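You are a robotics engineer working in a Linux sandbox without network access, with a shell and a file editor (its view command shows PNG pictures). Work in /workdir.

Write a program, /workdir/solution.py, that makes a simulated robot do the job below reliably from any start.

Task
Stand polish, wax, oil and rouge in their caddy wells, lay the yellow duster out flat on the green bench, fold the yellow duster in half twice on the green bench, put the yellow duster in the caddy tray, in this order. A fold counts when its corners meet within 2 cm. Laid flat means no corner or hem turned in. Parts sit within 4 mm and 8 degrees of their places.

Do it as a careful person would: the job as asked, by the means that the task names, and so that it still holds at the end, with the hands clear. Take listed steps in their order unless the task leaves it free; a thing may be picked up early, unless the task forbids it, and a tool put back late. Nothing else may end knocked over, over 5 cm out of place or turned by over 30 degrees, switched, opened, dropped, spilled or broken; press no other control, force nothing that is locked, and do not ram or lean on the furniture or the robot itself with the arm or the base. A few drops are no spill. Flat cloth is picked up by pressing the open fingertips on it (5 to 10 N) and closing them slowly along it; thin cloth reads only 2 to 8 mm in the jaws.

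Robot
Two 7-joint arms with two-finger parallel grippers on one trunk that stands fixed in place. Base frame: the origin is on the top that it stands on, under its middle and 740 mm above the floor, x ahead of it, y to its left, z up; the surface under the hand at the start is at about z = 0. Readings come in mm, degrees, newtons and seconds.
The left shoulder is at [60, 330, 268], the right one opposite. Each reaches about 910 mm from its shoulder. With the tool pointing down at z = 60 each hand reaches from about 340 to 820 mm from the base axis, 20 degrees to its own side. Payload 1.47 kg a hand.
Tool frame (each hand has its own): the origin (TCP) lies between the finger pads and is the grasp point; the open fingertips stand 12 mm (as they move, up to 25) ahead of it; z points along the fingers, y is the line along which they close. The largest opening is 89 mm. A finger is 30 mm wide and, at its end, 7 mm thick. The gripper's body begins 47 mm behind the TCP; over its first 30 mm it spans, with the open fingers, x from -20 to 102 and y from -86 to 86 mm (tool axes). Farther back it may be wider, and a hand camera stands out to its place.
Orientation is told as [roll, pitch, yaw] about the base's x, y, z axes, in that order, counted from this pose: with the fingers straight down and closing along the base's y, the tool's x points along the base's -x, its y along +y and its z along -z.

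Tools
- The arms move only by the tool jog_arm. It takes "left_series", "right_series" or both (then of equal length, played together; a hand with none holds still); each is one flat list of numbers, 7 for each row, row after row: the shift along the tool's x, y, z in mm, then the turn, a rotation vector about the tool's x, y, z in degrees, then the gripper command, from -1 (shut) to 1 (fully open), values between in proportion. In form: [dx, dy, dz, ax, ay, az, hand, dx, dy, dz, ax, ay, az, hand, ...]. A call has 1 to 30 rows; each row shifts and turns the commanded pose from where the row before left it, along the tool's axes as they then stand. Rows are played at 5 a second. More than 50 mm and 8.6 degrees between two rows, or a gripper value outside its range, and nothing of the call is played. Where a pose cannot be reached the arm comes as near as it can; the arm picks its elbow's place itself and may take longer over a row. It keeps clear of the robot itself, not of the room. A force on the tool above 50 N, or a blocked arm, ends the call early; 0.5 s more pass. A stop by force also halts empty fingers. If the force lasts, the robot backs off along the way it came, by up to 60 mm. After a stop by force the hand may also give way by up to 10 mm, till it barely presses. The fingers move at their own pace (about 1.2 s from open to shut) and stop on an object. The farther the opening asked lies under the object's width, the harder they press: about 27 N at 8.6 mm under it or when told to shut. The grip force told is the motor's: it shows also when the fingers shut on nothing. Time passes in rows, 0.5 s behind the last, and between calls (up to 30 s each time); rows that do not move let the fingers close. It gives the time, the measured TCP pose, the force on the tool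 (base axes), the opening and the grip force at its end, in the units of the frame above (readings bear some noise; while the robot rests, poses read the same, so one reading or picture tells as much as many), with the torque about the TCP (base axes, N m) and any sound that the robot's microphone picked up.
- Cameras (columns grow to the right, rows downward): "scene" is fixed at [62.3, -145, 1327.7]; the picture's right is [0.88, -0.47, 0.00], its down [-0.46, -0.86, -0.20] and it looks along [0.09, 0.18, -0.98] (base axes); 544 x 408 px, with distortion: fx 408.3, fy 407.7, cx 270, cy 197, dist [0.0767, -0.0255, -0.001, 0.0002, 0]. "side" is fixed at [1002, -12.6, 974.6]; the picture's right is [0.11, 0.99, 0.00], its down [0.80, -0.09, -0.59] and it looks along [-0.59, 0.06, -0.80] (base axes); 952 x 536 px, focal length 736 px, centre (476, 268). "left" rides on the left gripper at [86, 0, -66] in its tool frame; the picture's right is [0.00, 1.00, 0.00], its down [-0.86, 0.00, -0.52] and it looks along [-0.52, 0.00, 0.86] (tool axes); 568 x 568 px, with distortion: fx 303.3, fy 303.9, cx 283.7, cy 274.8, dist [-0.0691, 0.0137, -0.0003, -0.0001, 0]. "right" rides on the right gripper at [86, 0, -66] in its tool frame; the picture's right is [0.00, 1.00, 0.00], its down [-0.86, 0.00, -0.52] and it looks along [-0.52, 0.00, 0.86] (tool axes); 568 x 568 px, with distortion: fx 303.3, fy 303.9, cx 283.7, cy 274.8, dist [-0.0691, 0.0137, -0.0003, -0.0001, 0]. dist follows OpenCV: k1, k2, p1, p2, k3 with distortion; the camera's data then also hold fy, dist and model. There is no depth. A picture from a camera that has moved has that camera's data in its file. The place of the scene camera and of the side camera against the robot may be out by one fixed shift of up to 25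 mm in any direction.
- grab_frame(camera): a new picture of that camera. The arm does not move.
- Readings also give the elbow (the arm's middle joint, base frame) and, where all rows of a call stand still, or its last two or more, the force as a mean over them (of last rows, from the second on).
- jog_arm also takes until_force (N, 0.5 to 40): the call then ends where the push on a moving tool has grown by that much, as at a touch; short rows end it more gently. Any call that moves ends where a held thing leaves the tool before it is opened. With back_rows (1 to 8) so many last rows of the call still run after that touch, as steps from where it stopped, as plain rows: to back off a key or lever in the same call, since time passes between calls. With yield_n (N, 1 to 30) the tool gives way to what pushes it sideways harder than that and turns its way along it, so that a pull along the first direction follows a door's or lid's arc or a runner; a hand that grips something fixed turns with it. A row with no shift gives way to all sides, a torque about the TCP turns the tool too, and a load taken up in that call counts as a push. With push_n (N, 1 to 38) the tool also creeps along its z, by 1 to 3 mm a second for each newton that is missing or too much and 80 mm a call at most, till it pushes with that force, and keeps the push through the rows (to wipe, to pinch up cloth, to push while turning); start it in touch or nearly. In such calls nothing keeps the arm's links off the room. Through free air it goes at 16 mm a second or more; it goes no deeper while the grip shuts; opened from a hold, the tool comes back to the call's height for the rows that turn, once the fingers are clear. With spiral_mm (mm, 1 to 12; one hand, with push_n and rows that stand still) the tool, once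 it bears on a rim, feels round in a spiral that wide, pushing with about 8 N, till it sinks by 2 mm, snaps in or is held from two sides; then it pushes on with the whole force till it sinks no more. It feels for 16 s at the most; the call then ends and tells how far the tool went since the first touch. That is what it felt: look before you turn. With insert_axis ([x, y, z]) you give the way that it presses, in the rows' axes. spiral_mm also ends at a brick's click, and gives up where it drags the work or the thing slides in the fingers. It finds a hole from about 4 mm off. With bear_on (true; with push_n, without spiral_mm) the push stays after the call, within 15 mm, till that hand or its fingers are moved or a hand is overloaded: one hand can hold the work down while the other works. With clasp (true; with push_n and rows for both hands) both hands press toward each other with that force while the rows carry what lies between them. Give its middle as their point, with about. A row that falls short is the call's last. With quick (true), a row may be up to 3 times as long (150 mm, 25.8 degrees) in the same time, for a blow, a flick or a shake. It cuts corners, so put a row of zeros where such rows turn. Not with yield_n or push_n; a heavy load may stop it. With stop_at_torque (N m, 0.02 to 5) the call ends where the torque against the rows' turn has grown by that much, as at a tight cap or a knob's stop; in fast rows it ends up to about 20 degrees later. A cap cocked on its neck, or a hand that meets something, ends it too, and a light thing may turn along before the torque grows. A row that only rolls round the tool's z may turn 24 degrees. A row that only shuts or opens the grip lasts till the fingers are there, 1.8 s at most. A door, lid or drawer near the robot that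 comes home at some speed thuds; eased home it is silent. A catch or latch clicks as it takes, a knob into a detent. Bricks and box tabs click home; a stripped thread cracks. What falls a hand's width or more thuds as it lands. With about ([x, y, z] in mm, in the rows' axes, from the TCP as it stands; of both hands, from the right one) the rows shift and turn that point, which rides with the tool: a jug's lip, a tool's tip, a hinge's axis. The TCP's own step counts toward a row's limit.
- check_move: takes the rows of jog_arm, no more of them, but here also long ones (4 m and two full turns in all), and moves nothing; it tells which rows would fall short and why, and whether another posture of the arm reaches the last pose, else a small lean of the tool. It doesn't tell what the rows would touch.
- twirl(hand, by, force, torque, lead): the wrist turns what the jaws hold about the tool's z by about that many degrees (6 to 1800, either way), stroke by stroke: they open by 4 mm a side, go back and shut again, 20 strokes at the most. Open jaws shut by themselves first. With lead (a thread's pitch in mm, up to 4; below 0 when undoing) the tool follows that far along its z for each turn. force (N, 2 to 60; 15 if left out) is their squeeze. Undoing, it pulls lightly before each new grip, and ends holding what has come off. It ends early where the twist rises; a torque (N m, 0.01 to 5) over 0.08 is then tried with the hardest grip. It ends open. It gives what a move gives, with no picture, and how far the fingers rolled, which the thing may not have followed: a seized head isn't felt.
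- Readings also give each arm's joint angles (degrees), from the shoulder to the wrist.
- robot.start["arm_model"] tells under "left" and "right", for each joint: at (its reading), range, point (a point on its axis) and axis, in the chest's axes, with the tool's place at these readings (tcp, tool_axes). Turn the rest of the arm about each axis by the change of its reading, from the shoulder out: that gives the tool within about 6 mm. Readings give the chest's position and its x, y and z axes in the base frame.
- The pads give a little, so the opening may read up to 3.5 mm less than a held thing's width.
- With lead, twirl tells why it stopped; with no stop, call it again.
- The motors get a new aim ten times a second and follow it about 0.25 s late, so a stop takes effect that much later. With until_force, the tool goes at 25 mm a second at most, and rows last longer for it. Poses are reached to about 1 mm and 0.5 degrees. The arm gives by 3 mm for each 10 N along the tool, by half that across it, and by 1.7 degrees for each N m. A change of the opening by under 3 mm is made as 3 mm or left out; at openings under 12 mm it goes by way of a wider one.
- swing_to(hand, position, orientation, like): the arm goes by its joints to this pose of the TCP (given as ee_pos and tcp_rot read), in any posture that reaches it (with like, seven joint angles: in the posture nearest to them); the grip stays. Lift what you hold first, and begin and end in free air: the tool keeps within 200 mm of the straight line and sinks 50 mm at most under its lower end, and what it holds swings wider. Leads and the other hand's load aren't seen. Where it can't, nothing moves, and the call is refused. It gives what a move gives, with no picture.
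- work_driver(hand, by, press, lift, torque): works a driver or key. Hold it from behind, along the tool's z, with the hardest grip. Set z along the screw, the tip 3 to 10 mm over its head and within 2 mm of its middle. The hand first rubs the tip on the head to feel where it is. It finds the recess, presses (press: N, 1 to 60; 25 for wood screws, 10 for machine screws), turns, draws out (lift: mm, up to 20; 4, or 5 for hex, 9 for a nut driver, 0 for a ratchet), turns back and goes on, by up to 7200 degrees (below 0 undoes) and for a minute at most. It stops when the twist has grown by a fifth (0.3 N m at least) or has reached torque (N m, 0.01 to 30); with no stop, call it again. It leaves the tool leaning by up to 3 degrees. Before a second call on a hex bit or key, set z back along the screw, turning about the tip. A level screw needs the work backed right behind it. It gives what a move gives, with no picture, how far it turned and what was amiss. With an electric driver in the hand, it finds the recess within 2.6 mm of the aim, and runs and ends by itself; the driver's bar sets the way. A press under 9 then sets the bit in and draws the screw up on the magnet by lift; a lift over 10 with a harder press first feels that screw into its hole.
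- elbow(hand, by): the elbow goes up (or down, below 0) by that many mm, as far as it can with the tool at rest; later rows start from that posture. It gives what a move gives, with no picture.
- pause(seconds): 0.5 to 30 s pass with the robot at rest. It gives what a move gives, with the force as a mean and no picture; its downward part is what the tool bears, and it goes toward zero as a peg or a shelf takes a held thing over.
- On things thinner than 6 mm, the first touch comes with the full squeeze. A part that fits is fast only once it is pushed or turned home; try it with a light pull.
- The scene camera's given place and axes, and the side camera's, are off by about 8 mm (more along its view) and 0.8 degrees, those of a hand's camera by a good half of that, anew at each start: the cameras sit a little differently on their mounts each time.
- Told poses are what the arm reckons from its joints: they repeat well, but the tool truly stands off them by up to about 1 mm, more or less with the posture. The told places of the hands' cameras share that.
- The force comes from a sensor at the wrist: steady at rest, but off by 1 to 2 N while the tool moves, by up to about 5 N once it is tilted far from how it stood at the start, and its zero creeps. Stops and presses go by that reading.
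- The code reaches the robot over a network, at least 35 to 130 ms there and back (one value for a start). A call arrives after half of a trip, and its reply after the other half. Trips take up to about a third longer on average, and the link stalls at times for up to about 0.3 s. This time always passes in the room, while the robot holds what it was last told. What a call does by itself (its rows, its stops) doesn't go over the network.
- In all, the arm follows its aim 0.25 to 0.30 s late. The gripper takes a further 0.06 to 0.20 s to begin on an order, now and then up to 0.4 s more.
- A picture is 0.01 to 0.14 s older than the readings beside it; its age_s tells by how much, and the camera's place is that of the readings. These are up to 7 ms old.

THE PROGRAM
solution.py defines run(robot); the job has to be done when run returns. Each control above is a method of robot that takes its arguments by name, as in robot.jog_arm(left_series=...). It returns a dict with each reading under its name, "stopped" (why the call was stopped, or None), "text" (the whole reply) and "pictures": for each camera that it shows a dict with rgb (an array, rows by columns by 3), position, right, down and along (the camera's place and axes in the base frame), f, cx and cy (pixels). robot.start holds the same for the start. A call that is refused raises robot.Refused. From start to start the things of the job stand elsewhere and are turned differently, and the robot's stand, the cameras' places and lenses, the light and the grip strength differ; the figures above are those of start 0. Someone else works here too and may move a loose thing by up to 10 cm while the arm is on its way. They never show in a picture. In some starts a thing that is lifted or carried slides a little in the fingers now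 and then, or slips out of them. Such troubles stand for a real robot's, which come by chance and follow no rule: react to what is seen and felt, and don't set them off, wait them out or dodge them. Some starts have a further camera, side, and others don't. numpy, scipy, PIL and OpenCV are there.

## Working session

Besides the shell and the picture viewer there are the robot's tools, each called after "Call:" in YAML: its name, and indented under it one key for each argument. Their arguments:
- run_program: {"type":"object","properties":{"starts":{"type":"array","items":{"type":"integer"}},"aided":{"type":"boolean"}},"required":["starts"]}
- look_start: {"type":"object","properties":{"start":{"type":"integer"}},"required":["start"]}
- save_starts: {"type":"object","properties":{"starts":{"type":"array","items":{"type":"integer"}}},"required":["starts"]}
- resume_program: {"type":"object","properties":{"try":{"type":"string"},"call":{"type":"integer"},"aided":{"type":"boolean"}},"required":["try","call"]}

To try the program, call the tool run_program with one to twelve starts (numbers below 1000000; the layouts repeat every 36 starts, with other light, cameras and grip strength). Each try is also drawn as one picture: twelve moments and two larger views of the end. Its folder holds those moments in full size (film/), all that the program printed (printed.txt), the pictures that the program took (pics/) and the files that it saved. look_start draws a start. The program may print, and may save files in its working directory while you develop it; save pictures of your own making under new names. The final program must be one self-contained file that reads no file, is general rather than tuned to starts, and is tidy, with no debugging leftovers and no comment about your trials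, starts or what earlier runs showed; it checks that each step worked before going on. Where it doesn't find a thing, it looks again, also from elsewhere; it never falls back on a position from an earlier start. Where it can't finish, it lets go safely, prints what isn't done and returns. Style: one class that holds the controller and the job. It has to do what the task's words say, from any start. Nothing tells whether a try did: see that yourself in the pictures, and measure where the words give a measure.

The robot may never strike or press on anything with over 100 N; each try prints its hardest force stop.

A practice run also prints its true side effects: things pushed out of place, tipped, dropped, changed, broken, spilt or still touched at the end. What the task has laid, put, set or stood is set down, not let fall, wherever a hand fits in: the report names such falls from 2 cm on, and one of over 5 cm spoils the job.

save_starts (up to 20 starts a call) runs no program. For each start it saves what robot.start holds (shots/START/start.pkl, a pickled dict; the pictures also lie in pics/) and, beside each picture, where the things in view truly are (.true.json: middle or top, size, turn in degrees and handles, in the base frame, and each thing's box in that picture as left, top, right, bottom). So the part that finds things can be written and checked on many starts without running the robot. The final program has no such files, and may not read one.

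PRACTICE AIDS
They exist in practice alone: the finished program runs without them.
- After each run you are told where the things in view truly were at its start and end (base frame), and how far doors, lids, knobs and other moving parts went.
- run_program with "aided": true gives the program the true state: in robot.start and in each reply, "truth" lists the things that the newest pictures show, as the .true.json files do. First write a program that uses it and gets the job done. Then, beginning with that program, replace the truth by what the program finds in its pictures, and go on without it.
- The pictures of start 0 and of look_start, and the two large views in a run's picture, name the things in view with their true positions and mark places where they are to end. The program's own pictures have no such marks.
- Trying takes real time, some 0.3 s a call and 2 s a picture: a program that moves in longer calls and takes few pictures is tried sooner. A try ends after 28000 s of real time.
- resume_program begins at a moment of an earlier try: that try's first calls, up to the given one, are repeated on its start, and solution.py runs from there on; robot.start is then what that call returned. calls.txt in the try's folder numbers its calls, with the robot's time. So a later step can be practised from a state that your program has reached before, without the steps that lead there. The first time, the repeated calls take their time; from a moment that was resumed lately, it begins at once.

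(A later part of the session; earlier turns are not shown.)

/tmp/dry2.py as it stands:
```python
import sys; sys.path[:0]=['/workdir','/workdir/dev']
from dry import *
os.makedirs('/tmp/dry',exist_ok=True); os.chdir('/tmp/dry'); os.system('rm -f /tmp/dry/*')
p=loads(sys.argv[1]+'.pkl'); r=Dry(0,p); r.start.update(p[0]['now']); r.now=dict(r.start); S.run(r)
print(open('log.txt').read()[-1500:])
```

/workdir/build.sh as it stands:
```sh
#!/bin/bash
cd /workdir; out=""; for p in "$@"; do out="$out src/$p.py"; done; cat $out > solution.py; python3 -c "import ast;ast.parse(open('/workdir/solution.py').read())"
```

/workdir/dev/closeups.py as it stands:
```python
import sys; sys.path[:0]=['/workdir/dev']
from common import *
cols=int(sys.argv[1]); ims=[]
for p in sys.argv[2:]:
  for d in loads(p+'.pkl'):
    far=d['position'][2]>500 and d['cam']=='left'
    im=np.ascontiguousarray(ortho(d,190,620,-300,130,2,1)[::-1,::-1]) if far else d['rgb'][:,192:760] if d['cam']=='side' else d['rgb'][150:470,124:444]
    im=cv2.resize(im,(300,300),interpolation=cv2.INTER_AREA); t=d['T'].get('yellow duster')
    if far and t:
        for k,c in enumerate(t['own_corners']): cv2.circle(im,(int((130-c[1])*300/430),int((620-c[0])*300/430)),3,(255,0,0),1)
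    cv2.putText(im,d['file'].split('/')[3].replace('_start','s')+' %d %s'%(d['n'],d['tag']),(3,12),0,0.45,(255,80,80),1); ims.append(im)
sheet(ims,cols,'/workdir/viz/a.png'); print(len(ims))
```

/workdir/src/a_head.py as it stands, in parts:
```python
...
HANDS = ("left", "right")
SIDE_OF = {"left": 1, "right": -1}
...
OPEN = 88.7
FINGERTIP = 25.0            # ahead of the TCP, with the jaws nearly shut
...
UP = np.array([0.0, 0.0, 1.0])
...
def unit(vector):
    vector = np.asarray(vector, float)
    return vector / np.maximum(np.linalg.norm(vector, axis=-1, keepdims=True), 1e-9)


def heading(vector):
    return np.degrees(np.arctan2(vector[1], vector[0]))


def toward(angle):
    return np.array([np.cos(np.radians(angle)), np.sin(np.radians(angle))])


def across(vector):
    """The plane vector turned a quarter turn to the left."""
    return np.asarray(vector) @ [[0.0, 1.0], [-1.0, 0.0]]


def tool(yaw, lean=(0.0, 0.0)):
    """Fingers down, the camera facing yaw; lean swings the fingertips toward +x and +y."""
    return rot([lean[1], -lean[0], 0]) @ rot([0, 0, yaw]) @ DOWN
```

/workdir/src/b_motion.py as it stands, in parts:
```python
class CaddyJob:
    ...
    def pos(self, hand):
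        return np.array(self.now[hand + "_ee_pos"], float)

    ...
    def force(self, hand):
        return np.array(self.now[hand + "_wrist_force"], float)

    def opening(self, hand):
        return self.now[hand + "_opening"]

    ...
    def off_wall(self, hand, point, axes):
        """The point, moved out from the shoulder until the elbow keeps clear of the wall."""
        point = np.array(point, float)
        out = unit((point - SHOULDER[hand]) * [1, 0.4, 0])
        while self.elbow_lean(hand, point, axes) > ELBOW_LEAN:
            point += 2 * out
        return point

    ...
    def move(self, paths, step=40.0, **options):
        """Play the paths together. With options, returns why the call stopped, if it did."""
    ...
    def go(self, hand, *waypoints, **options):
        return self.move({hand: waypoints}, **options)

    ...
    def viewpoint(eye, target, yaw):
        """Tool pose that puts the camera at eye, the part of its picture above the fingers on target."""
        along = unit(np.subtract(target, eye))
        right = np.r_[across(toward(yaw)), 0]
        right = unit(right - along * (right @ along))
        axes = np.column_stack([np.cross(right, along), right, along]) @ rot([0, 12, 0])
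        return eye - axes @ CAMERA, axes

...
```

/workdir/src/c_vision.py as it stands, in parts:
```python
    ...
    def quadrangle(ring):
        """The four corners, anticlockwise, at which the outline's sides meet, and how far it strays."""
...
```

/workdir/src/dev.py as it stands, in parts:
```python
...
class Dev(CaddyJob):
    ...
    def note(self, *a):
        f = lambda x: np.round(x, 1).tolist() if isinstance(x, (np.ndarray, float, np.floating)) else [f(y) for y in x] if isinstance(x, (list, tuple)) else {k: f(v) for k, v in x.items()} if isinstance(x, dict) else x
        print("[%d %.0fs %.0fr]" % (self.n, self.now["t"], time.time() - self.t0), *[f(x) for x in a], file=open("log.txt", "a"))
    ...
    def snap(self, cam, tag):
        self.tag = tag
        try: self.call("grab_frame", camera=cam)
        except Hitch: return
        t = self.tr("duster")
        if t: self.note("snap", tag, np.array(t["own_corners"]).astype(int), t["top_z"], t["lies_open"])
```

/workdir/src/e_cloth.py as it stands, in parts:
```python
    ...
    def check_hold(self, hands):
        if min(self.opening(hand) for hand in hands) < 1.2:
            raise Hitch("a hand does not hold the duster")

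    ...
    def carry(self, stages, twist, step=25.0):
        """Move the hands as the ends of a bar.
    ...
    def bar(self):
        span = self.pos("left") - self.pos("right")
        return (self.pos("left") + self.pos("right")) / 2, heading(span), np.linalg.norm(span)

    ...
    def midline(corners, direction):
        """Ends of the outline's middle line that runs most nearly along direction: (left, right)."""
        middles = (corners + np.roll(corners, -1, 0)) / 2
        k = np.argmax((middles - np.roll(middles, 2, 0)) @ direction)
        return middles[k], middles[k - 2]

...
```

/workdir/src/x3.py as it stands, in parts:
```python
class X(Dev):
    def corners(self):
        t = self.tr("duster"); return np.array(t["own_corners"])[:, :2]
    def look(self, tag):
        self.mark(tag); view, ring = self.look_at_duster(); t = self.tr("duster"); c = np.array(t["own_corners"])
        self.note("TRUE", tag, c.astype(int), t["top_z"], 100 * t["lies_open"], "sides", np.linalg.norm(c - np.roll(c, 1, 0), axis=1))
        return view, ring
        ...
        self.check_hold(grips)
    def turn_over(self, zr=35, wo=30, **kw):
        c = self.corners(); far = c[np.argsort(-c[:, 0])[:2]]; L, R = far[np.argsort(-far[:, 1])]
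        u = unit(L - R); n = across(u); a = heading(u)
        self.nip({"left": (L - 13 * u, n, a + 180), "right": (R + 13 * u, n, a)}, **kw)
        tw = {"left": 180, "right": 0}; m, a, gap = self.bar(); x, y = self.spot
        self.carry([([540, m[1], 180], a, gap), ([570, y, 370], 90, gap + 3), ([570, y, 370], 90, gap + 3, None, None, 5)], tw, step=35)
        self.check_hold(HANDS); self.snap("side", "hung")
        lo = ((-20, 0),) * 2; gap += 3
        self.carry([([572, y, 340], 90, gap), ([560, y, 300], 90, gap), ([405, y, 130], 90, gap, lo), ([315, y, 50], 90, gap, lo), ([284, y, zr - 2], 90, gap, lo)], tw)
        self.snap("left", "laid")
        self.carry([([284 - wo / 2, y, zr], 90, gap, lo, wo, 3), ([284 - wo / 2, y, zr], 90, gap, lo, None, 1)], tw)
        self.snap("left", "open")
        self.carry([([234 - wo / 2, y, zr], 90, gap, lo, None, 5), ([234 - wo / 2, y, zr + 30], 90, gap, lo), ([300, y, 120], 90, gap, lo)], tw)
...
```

```bash
cd /workdir; python3 - <<'E'
s=open('src/x3.py').read()
i=s.index('    def turn_over')
s=s[:i]+'''    def squeeze(self, grips, w, push=8, cam="left", shift=None, rows=5):
        """grips: hand -> (place, axes)"""
        off = {h: np.r_[p, 0] - FINGERTIP * ax[:, 2] for h, (p, ax) in grips.items()}
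        self.move({h: [(self.off_wall(h, off[h] + 105 * UP, ax), ax, w), (off[h] + 40 * UP,), (off[h] + 22 * UP,)] for h, (p, ax) in grips.items()})
        self.move({h: [(off[h] + 4 * UP,)] for h in grips}, step=4, until_force=6)
        self.move({h: [(None, None, None, 3)] for h in grips}, push_n=push)
        shut = {h: [(self.pos(h) + np.r_[(shift or {}).get(h, (0, 0)), 0], None, 0, rows), (None, None, None, 3)] for h in grips}
        if self.move(shut, push_n=push):
            self.note("stopped closing")
            self.move({hand: [(None, None, 0, 5)] for hand in grips}, push_n=push)
        self.note("pinched", [(hand, self.pos(hand), self.force(hand), self.opening(hand)) for hand in grips])
        self.snap(cam, "shut")
        self.move({hand: [(self.pos(hand) + 35 * UP,)] for hand in grips})
        self.note("lifted", [(hand, self.opening(hand)) for hand in grips]); self.snap(cam, "lifted")
    def trail2(self, start, way, angle, gap, twist, length, leans, run=80):
        z = length + FINGERTIP
        st = [(0, z + 14), (0, z + 14), (run, z + 14 - run / 2.2), (length + run - 50, 50), (length + run - 20, 33)]
        self.carry([(start + way * a + UP * h, angle, gap, leans, None, 4 if k == 1 else None) for k, (a, h) in enumerate(st)], twist, step=18)
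        self.check_hold(HANDS); self.snap("left", "laid")
        end = start + way * st[-1][0]
        self.carry([(end + UP * 38 + way * 10, angle, gap, leans, 40, 4), (end + UP * 38 + way * 10, angle, gap, leans, None, 2), (end + UP * 75 + way * 10, angle, gap, leans), (end + UP * 130 + way * 10, angle, gap, leans)], twist)
    def fold1(self, bias=0):
        c = self.corners(); c = c[np.argsort(np.arctan2(*(c - c.mean(0)).T[::-1]))]
        ends = self.midline(c, toward(0)); line = unit(ends[0] - ends[1]); tw = {"left": 180, "right": 180}
        self.squeeze({h: (e - SIDE_OF[h] * 12 * line + across(line) * bias, tool(heading(line) + 180)) for h, e in zip(HANDS, ends)}, 50)
        m, a, gap = self.bar(); x, y = self.spot; le = ((8, -20), (-12, -20))
        self.carry([([x, m[1], 200], 0, gap, le), ([x, y - 85, 200], 0, gap, le)], tw)
        self.snap("side", "hung")
        self.trail2(np.array([x, y - 85, 0]), np.array([0, 1.0, 0]), 0, gap, tw, 140, le)
def run(robot):
    j = X(robot); j.caddy = np.array([400, 351, 0.0]); j.mount = np.array([-0.36, -0.681, 6.943, -0.372, 0.29, -0.084]); j.spot = np.array([414.0, -65])
    j.look("look"); j.fold1(); j.look("fold1")
    c = j.corners(); c = c[np.argsort(c[:, 0])]; a, b = c[:2].mean(0), c[2:].mean(0); u = unit(b - a); n = across(u)
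    for share, w, push, depth in ((0.8, 50, 8, 14), (0.5, 50, 20, 14), (0.22, 70, 8, 14)):
        j.note(share, w, push, depth); p = a + share * (b - a) + n * depth
        j.squeeze({"right": (p, tool(heading(u) + 90))}, w, push, "right")
        j.go("right", ([*p, 30],)); j.move({"right": [(None, None, None, 2), (None, None, w, 5), (None, None, None, 2)]}, push_n=4); j.go("right", ([*p, 90],))
    j.look("end")
'''
open('src/x3.py','w').write(s)
E
./build.sh a_head b_motion c_vision e_cloth dev x3; python3 /tmp/dry2.py '009_start0/p056*' | grep WARN | head
```

```text
(no output)
```

Call:
resume_program:
  try: "009_start0"
  call: 55
  aided: true

```text
start 0: the program crashed; ended at 188 s after 33 calls; force stops 0; side effects: duster is still touched; picture: runs/013_start0/film.png
truly, at the start (base frame, mm): small oil bottle middle [512.0, 170.0, 53.0], turned 90.0 degrees; brass polish bottle middle [258.0, 191.0, 57.0], turned 72.0 degrees; wax tin middle [365.0, 142.0, 34.0], turned -80.0 degrees; red rouge bar middle [310.0, 186.0, 44.0], turned 95.0 degrees; yellow duster middle [315.0, -111.0, 21.0], its own corners [[371.0, -63.0, 1.0], [417.0, -174.0, 5.0], [308.0, -81.0, 41.0], [298.0, -28.0, 12.0]], 22% lying open; green bench top [200.0, 195.0, 0.0], turned -90.0 degrees; caddy tray top [429.0, 351.0, 14.0], turned 90.0 degrees; oak polishing caddy middle [400.0, 351.0, 25.0], turned 90.0 degrees; polishing board middle [400.0, 295.0, 5.0], turned 90.0 degrees
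truly, at the end (base frame, mm): small oil bottle middle [512.0, 170.0, 53.0], turned 90.0 degrees; brass polish bottle middle [258.0, 191.0, 57.0], turned 72.0 degrees; wax tin middle [365.0, 142.0, 34.0], turned -80.0 degrees; red rouge bar middle [310.0, 186.0, 44.0], turned 95.0 degrees; yellow duster middle [425.0, -43.0, 7.0], its own corners [[292.0, -134.0, 3.0], [565.0, -123.0, 3.0], [575.0, -122.0, 3.0], [289.0, -134.0, 1.0]], 45% lying open; green bench top [200.0, 195.0, 0.0], turned -90.0 degrees; caddy tray top [429.0, 351.0, 14.0], turned 90.0 degrees; polishing board middle [400.0, 295.0, 5.0], turned 90.0 degrees; oak polishing caddy middle [400.0, 351.0, 25.0], turned 90.0 degrees
Traceback (most recent call last):
  File "solution.py", line 739, in run
    j.squeeze({"right": (p, tool(heading(u) + 90))}, w, push, "right")
    ~~~~~~~~~^^^^^^^^^^^^^^^^^^^^^^^^^^^^^^^^^^^^^^^^^^^^^^^^^^^^^^^^^
  File "solution.py", line 716, in squeeze
    self.move({hand: [(self.pos(hand) + 35 * UP,)] for hand in grips})
    ~~~~~~~~~^^^^^^^^^^^^^^^^^^^^^^^^^^^^^^^^^^^^^^^^^^^^^^^^^^^^^^^^^
  File "solution.py", line 190, in move
    raise Hitch(f"the {hand} hand fell short")
<run_path>.Hitch: the right hand fell short
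```

```bash
cd /workdir; cut -c1-220 runs/013_start0/log.txt | grep -v -E "snap (down|shut)"; python3 dev/closeups.py 5 '013_start0/p*'
```

```text
[2 122s 2r] TRUE look [[254, -223, 1], [588, -225, 1], [584, 106, 1], [258, 108, 1]] 12.0 98.0 sides [331.0, 334.0, 331.0, 326.0]
[6 137s 36r] pinched [['left', [576.8, -61.0, 26.5], [0.2, 0.4, 8.6], 3.2], ['right', [269.9, -56.0, 26.3], [0.8, -0.4, 6.5], 2.7]]
[8 138s 42r] lifted [['left', 2.7], ['right', 2.7]]
[9 138s 43r] snap lifted [[253, -197, 1], [585, -204, 1], [592, 79, 1], [255, 86, 1]] 50.0 0.8
[11 141s 54r] snap hung [[243, -162, 35], [575, -147, 28], [578, -135, 30], [244, -161, 28]] 195.0 0.1
[13 146s 78r] snap laid [[243, -107, 3], [578, -110, 4], [581, -107, 3], [243, -108, 1]] 27.0 0.5
[17 155s 94r] TRUE fold1 [[243, -107, 3], [578, -110, 4], [580, -107, 3], [243, -108, 1]] 8.0 49.0 sides [2.2, 335.0, 3.7, 337.0]
[17 155s 94r] 0.8 50 8 14
[21 171s 142r] pinched [['right', [513.6, -92.4, 27.7], [-0.7, 0.0, 8.4], 3.2]]
[23 172s 147r] lifted [['right', 2.7]]
[24 172s 148r] snap lifted [[267, -123, 3], [545, -106, 4], [579, -116, 2], [265, -124, 1]] 46.0 0.5
[27 177s 169r] 0.5 50 20 14
[31 187s 198r] pinched [['right', [417.1, -91.0, 27.1], [0.2, -1.8, 21.1], 4.8]]
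9
```

View /workdir/viz/a.png

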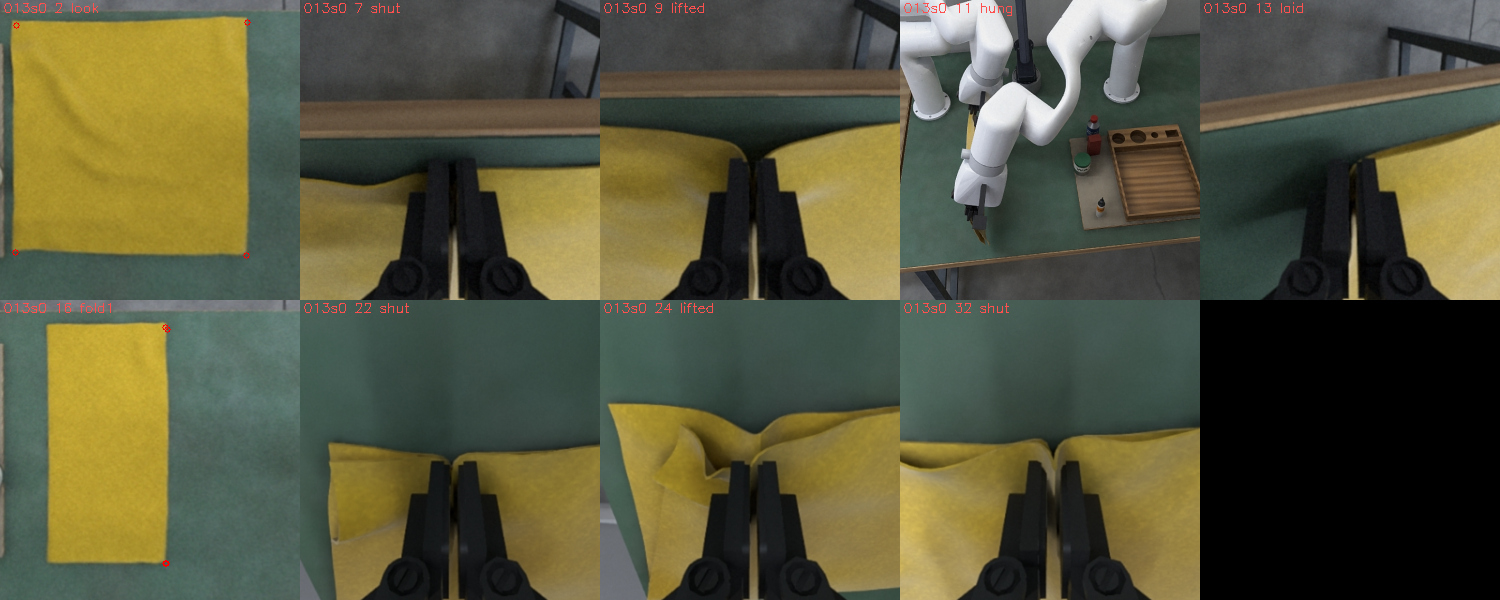

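```bash
cd /workdir; tail -2 runs/013_start0/moves.txt | cut -c1-20,180-420; sed -n '68,75p' runs/013_start0/calls.txt; head -3 runs/013_start0/calls.txt; python3 - <<'E'
s=open('src/x3.py').read()
s=s.replace("self.move({hand: [(self.pos(hand) + 35 * UP,)] for hand in grips})\n        self.note(\"lifted\", [(hand, self.opening(hand)) for hand in grips]); self.snap","self.move({hand: [(self.pos(hand) + 45 * UP,)] for hand in grips}, until_force=30)\n        self.note(\"lifted\", [(hand, self.opening(hand)) for hand in grips]); self.snap")
s=s.replace("def trail2(self, start, way, angle, gap, twist, length, leans, run=80):","def trail2(self, start, way, angle, gap, twist, length, leans, run=80, slide=60, low=33):")
s=s.replace("(length + run - 50, 50), (length + run - 20, 33)]","(length + slide - 30, low + 17), (length + slide, low)]")
s=s.replace("UP * 38 + way","UP * (low + 5) + way")
i=s.index('def run(robot)')
s=s[:i]+'''    def fold2(self, w, push):
        c = self.quadrangle(self.ring)[0]; self.note("quad", c)
        ends = self.midline(c, toward(90)); line = unit(ends[0] - ends[1]); tw = {"left": 180, "right": 0}
        self.squeeze({h: (e - SIDE_OF[h] * 13 * line, tool(heading(line) + tw[h])) for h, e in zip(HANDS, ends)}, w, push, "right")
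        m, a, gap = self.bar(); le = ((-20, 0), (-20, 0))
        self.carry([([m[0], m[1], 200], 90, gap), ([290, m[1], 200], 90, gap, le)], tw)
        self.snap("side", "hung")
        self.trail2(np.array([290, m[1], 0]), np.array([1.0, 0, 0]), 90, gap, tw, 165 - w / 2, le, low=35)
    def stow2(self, bite, clear, push, tilt, draw):
        c = self.quadrangle(self.ring)[0]; self.note("quad", c); tw = {"left": 180, "right": 0}
        far = np.argmax((c + np.roll(c, -1, 0))[:, 0]); ends = c[(far + 1) % 4], c[far]; line = unit(ends[0] - ends[1]); n = across(line); w = bite + clear
        self.squeeze({h: (e - SIDE_OF[h] * 14 * line + n * (bite - w / 2), tool(heading(line) + tw[h], n * tilt)) for h, e in zip(HANDS, ends)}, w, push, "right", {h: n * w / 2 * draw for h in HANDS}, 8)
        m, a, gap = self.bar(); le = ((-15, 0), (0, 22))
        self.carry([([m[0] - 90, m[1], 140], a, gap), ([390, m[1], 290], 90, gap)], tw); self.snap("side", "hung")
        self.carry([([390, 351, 290], 90, gap, le), ([338, 351, 230], 90, gap, le)], tw)
        self.trail2(np.array([338, 351, 14]), np.array([1.0, 0, 0]), 90, gap, tw, 165 - bite, le, run=44, slide=15, low=39)
def run(robot):
    j = X(robot); j.caddy = np.array([400, 351, 0.0]); j.mount = np.array([-0.36, -0.681, 6.943, -0.372, 0.29, -0.084]); j.spot = np.array([414.0, -65])
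    try:
        _, j.ring = j.look("fold1"); j.fold2(60, 20); _, j.ring = j.look("fold2")
        j.stow2(36, 12, 12, 6, 1.0)
        j.move({"left": [(*j.viewpoint([480, 351, 380], [430, 351, 0], 180), OPEN)], "right": [([400, -50, 250], tool(120))]}); j.snap("side", "end")
    except Hitch as e: j.note("FAILED", e)
'''
open('src/x3.py','w').write(s)
E
./build.sh a_head b_motion c_vision e_cloth dev x3; python3 /tmp/dry2.py '013_start0/p016*' | grep -E "WARN|Err" | head -5
```

```text
31 186.9 jog_arm Non37.0, -20.9, 29.7, 139.7], [190.0, -304.0, 534.1], 4.8, [0.2, -1.8, 21.1])
33 187.8 jog_arm Non38.2, -14.0, 32.8, 134.5], [166.2, -306.1, 545.0], 4.8, [0.2, -0.1, 0.3])
68 146.4 s grab_frame
69 149.4 s jog_arm
70 153.5 s jog_arm
71 153.5 s grab_frame
72 155.3 s swing_to
73 160.0 s jog_arm
74 161.6 s jog_arm
75 162.8 s jog_arm
1 2.0 s swing_to
2 7.5 s jog_arm
3 7.5 s grab_frame
```

Call:
resume_program:
  try: "013_start0"
  call: 72
  aided: true

```text
start 0: the program ran to its end; ended at 221 s after 31 calls; force stops 0; side effects: none; picture: runs/014_start0/film.png
truly, at the start (base frame, mm): small oil bottle middle [512.0, 170.0, 53.0], turned 90.0 degrees; brass polish bottle middle [258.0, 191.0, 57.0], turned 72.0 degrees; wax tin middle [365.0, 142.0, 34.0], turned -80.0 degrees; red rouge bar middle [310.0, 186.0, 44.0], turned 95.0 degrees; yellow duster middle [315.0, -111.0, 21.0], its own corners [[371.0, -63.0, 1.0], [417.0, -174.0, 5.0], [308.0, -81.0, 41.0], [298.0, -28.0, 12.0]], 22% lying open; green bench top [200.0, 195.0, 0.0], turned -90.0 degrees; caddy tray top [429.0, 351.0, 14.0], turned 90.0 degrees; oak polishing caddy middle [400.0, 351.0, 25.0], turned 90.0 degrees; polishing board middle [400.0, 295.0, 5.0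], turned 90.0 degrees
truly, at the end (base frame, mm): small oil bottle middle [512.0, 170.0, 53.0], turned 90.0 degrees; brass polish bottle middle [258.0, 191.0, 57.0], turned 72.0 degrees; wax tin middle [365.0, 142.0, 34.0], turned -80.0 degrees; red rouge bar middle [310.0, 186.0, 44.0], turned 95.0 degrees; yellow duster middle [420.0, 378.0, 27.0], its own corners [[358.0, 285.0, 16.0], [365.0, 286.0, 15.0], [345.0, 352.0, 15.0], [323.0, 367.0, 20.0]], 26% lying open; green bench top [200.0, 195.0, 0.0], turned -90.0 degrees; caddy tray top [429.0, 351.0, 14.0], turned 90.0 degrees; oak polishing caddy middle [400.0, 351.0, 25.0], turned 90.0 degrees; polishing board middle [400.0, 295.0, 5.0], turned 90.0 degrees
```

```bash
cd /workdir; cut -c1-220 runs/014_start0/log.txt | grep -v -E "snap (down|shut)"; python3 dev/closeups.py 6 '014_start0/p*'
```

```text
[2 157s 3r] TRUE fold1 [[243, -107, 3], [578, -110, 4], [580, -107, 3], [243, -108, 1]] 8.0 49.0 sides [2.2, 335.0, 3.7, 337.0]
[2 157s 3r] quad [[238.9, -109.0], [579.5, -108.2], [577.0, 59.2], [239.0, 57.4]]
[6 173s 81r] pinched [['left', [412.3, 40.7, 26.6], [-1.9, 0.3, 21.1], 6.5], ['right', [415.7, -92.6, 27.2], [2.1, 0.8, 19.6], 3.6]]
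[8 175s 105r] lifted [['left', 4.1], ['right', 3.6]]
[9 175s 106r] snap lifted [[272, -96, 3], [548, -107, 4], [553, -104, 4], [270, -97, 1]] 54.0 0.4
[11 178s 132r] snap hung [[267, -99, 34], [295, -106, 29], [288, -106, 22], [266, -99, 27]] 193.0 0.1
[13 183s 172r] snap laid [[329, -95, 7], [341, -106, 1], [325, -104, 1], [323, -96, 5]] 30.0 0.2
[16 189s 185r] TRUE fold2 [[330, -99, 7], [341, -108, 1], [326, -106, 1], [325, -99, 5]] 16.0 26.0 sides [5.4, 15.4, 15.1, 8.1]
[16 189s 185r] quad [[323.5, -108.3], [495.6, -113.9], [500.0, 57.0], [329.7, 68.7]]
[20 199s 220r] pinched [['left', [470.6, 42.3, 27.1], [3.1, -0.2, 12.5], 5.6], ['right', [466.8, -96.8, 28.6], [2.9, 0.5, 11.7], 13.3]]
[22 202s 239r] lifted [['left', 3.2], ['right', 12.4]]
[23 202s 241r] snap lifted [[330, -100, 5], [336, -106, 1], [322, -103, 1], [320, -96, 6]] 59.0 0.2
[25 205s 261r] snap hung [[379, -98, 131], [384, -94, 116], [401, -27, 71], [393, -10, 72]] 282.0 0.1
[28 214s 308r] snap laid [[359, 285, 16], [365, 286, 15], [345, 352, 15], [323, 367, 20]] 73.0 0.2
[31 221s 322r] snap end [[358, 285, 16], [365, 286, 15], [345, 352, 15], [323, 367, 20]] 67.0 0.3
11
```

View /workdir/viz/a.png

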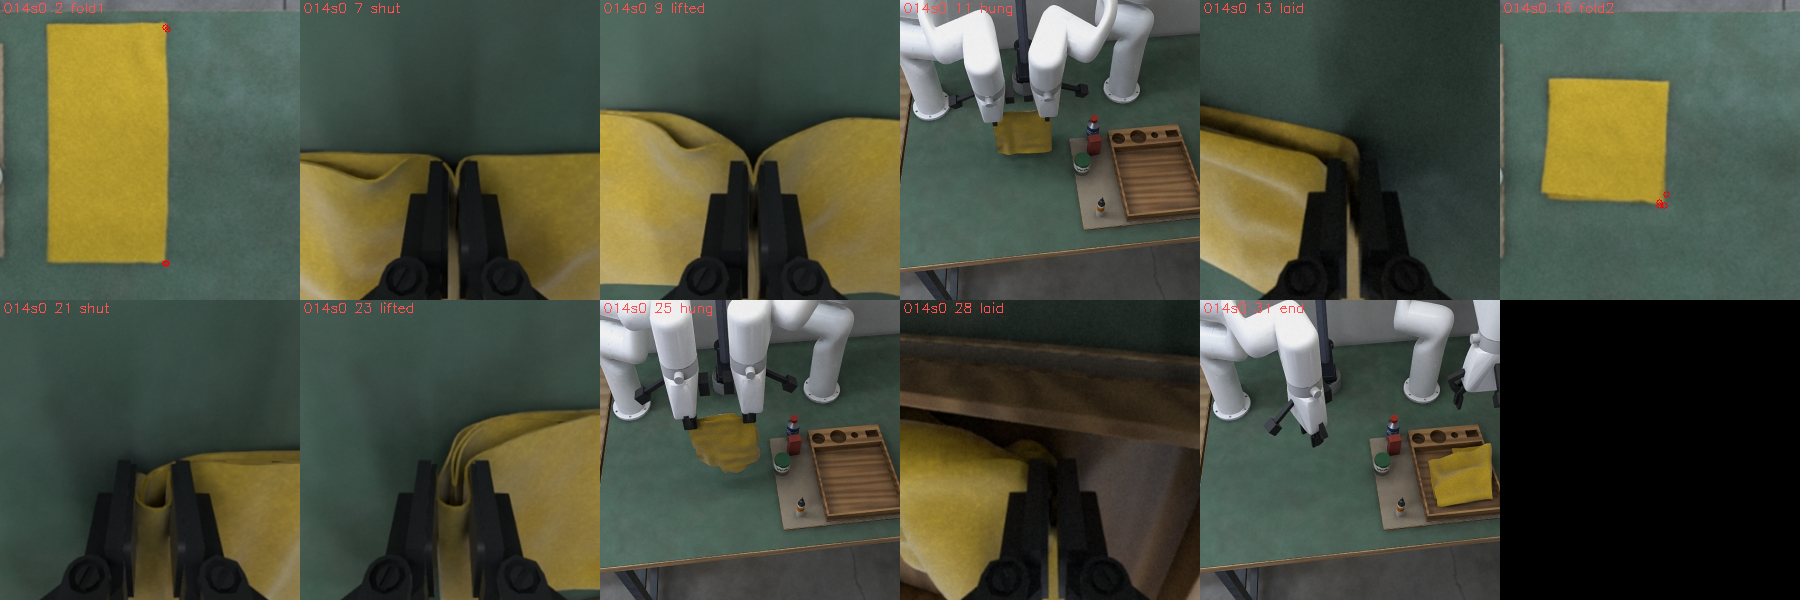

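```bash
cd /workdir; grep -n -E "^(8[5-9]) " runs/014_start0/calls.txt; python3 - <<'E'
s=open('src/x3.py').read()
i=s.index('def run(robot)')
s=s[:i]+'''    def regrip(self, bite, clear, push, tilt, draw, side=14):
        c = self.quadrangle(self.ring)[0]; tw = {"left": 180, "right": 0}
        far = np.argmax((c + np.roll(c, -1, 0))[:, 0]); ends = c[(far + 1) % 4], c[far]; line = unit(ends[0] - ends[1]); n = across(line); w = bite + clear
        self.squeeze({h: (e - SIDE_OF[h] * side * line + n * (bite - w / 2), tool(heading(line) + tw[h], n * tilt)) for h, e in zip(HANDS, ends)}, w, push, "right", {h: n * w / 2 * draw for h in HANDS}, 8)
        if self.opening("right") > 9.5:
            self.move({"right": [(None, None, 18, 1), (None, None, 0, 1), (None, None, None, 3)]}, until_force=30); self.note("again", self.opening("right")); self.snap("right", "again")
        m, a, gap = self.bar(); le = ((-20, 0), (-20, 0))
        self.carry([([m[0] - 70, m[1], 150], 90, gap), ([300, -25, 200], 90, gap, le)], tw); self.snap("side", "hung")
        self.trail2(np.array([300, -25, 0]), np.array([1.0, 0, 0]), 90, gap, tw, 168 - bite, le, run=44, slide=15, low=39)
def run(robot):
    j = X(robot); j.caddy = np.array([400, 351, 0.0]); j.mount = np.array([-0.36, -0.681, 6.943, -0.372, 0.29, -0.084]); j.spot = np.array([414.0, -65])
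    try:
        _, j.ring = j.look("look")
        for a in ((46, 10, 22, 5, 1.0), (60, -4, 22, 0, 0.0), (46, 10, 22, 5, 0.0), (30, 14, 22, 8, 1.0)):
            j.note(a); j.regrip(*a); _, j.ring = j.look("look")
            c = j.corners()
            if np.linalg.norm(c - c[:, None], axis=2).max() > 45: break
    except Hitch as e: j.note("FAILED", e)
'''
open('src/x3.py','w').write(s)
E
./build.sh a_head b_motion c_vision e_cloth dev x3; python3 /tmp/dry2.py '014_start0/p016*' | grep -E "WARN|Err" | head -5
```

```text
85:85 183.2 s grab_frame
86:86 186.0 s jog_arm
87:87 189.2 s jog_arm
88:88 189.3 s grab_frame
89:89 193.4 s jog_arm
```

Call:
resume_program:
  try: "014_start0"
  call: 87
  aided: true

```text
start 0: the program ran to its end; ended at 305 s after 64 calls; force stops 0; side effects: none; picture: runs/015_start0/film.png
truly, at the start (base frame, mm): small oil bottle middle [512.0, 170.0, 53.0], turned 90.0 degrees; brass polish bottle middle [258.0, 191.0, 57.0], turned 72.0 degrees; wax tin middle [365.0, 142.0, 34.0], turned -80.0 degrees; red rouge bar middle [310.0, 186.0, 44.0], turned 95.0 degrees; yellow duster middle [315.0, -111.0, 21.0], its own corners [[371.0, -63.0, 1.0], [417.0, -174.0, 5.0], [308.0, -81.0, 41.0], [298.0, -28.0, 12.0]], 22% lying open; green bench top [200.0, 195.0, 0.0], turned -90.0 degrees; caddy tray top [429.0, 351.0, 14.0], turned 90.0 degrees; oak polishing caddy middle [400.0, 351.0, 25.0], turned 90.0 degrees; polishing board middle [400.0, 295.0, 5.0], turned 90.0 degrees
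truly, at the end (base frame, mm): small oil bottle middle [512.0, 170.0, 53.0], turned 90.0 degrees; brass polish bottle middle [258.0, 191.0, 57.0], turned 72.0 degrees; wax tin middle [365.0, 142.0, 34.0], turned -80.0 degrees; red rouge bar middle [310.0, 186.0, 44.0], turned 95.0 degrees; yellow duster middle [406.0, -11.0, 11.0], its own corners [[332.0, -67.0, 1.0], [305.0, -45.0, 1.0], [302.0, -45.0, 3.0], [303.0, -40.0, 7.0]], 22% lying open; green bench top [200.0, 195.0, 0.0], turned -90.0 degrees; caddy tray top [429.0, 351.0, 14.0], turned 90.0 degrees
```

```bash
cd /workdir; cut -c1-220 runs/015_start0/log.txt | grep -v -E "snap (down|shut|lifted|laid)"; python3 dev/closeups.py 6 '015_start0/p*'
```

```text
[2 190s 2r] TRUE look [[330, -99, 7], [341, -108, 1], [326, -106, 1], [325, -99, 5]] 16.0 26.0 sides [5.4, 15.4, 15.1, 8.1]
[2 190s 2r] [46, 10, 22, 5, 1.0]
[6 200s 39r] pinched [['left', [465.0, 39.4, 27.2], [4.9, -1.2, 22.9], 11.2], ['right', [461.0, -95.5, 28.7], [5.2, 1.7, 20.6], 13.6]]
[8 202s 57r] lifted [['left', 8.3], ['right', 12.1]]
[10 204s 67r] again 2.7
[11 204s 69r] snap again [[325, -88, 6], [327, -96, 1], [314, -92, 2], [312, -84, 6]] 56.0 0.2
[13 208s 93r] snap hung [[275, -66, 33], [293, -76, 22], [287, -72, 12], [276, -62, 15]] 198.0 0.1
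[18 219s 139r] TRUE look [[305, -91, 3], [319, -88, 1], [297, -90, 1], [285, -78, 4]] 27.0 25.0 sides [23.9, 14.5, 22.1, 17.2]
[18 219s 139r] [60, -4, 22, 0, 0.0]
[22 232s 193r] pinched [['left', [427.3, 41.5, 28.2], [-2.3, 0.1, 22.9], 11.2], ['right', [443.3, -91.6, 28.3], [6.6, 1.0, 25.5], 8.0]]
[24 234s 210r] lifted [['left', 9.2], ['right', 6.5]]
[27 237s 230r] snap hung [[275, -83, 79], [285, -83, 61], [275, -86, 56], [267, -77, 57]] 208.0 0.1
[32 247s 272r] TRUE look [[315, -83, 5], [308, -85, 1], [298, -87, 3], [294, -75, 7]] 33.0 23.0 sides [22.6, 8.3, 10.4, 13.3]
[32 247s 272r] [46, 10, 22, 5, 0.0]
[36 259s 316r] pinched [['left', [427.2, 40.6, 27.3], [-4.3, -0.7, 24.3], 9.2], ['right', [446.6, -91.1, 27.7], [-5.4, 1.2, 22.3], 8.0]]
[38 261s 334r] lifted [['left', 7.7], ['right', 6.5]]
[41 264s 354r] snap hung [[278, -74, 83], [285, -61, 49], [277, -65, 51], [271, -58, 55]] 205.0 0.1
[48 277s 403r] TRUE look [[332, -81, 2], [308, -63, 1], [303, -68, 2], [302, -55, 7]] 32.0 23.0 sides [40.0, 30.0, 7.1, 14.0]
[48 277s 403r] [30, 14, 22, 8, 1.0]
[52 287s 441r] pinched [['left', [437.2, 45.4, 28.1], [4.7, -0.2, 22.7], 12.8], ['right', [441.3, -85.8, 27.7], [4.4, -0.9, 21.8], 13.6]]
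[54 290s 460r] lifted [['left', 8.0], ['right', 12.8]]
[56 292s 472r] again 12.1
[57 292s 474r] snap again [[327, -75, 3], [301, -60, 1], [298, -62, 3], [299, -49, 8]] 61.0 0.2
[59 295s 491r] snap hung [[254, -65, 76], [272, -41, 32], [256, -39, 39], [245, -36, 47]] 202.0 0.1
[64 305s 539r] TRUE look [[332, -67, 1], [305, -45, 1], [302, -45, 3], [303, -40, 7]] 33.0 22.0 sides [40.1, 34.8, 3.6, 6.5]
23
```

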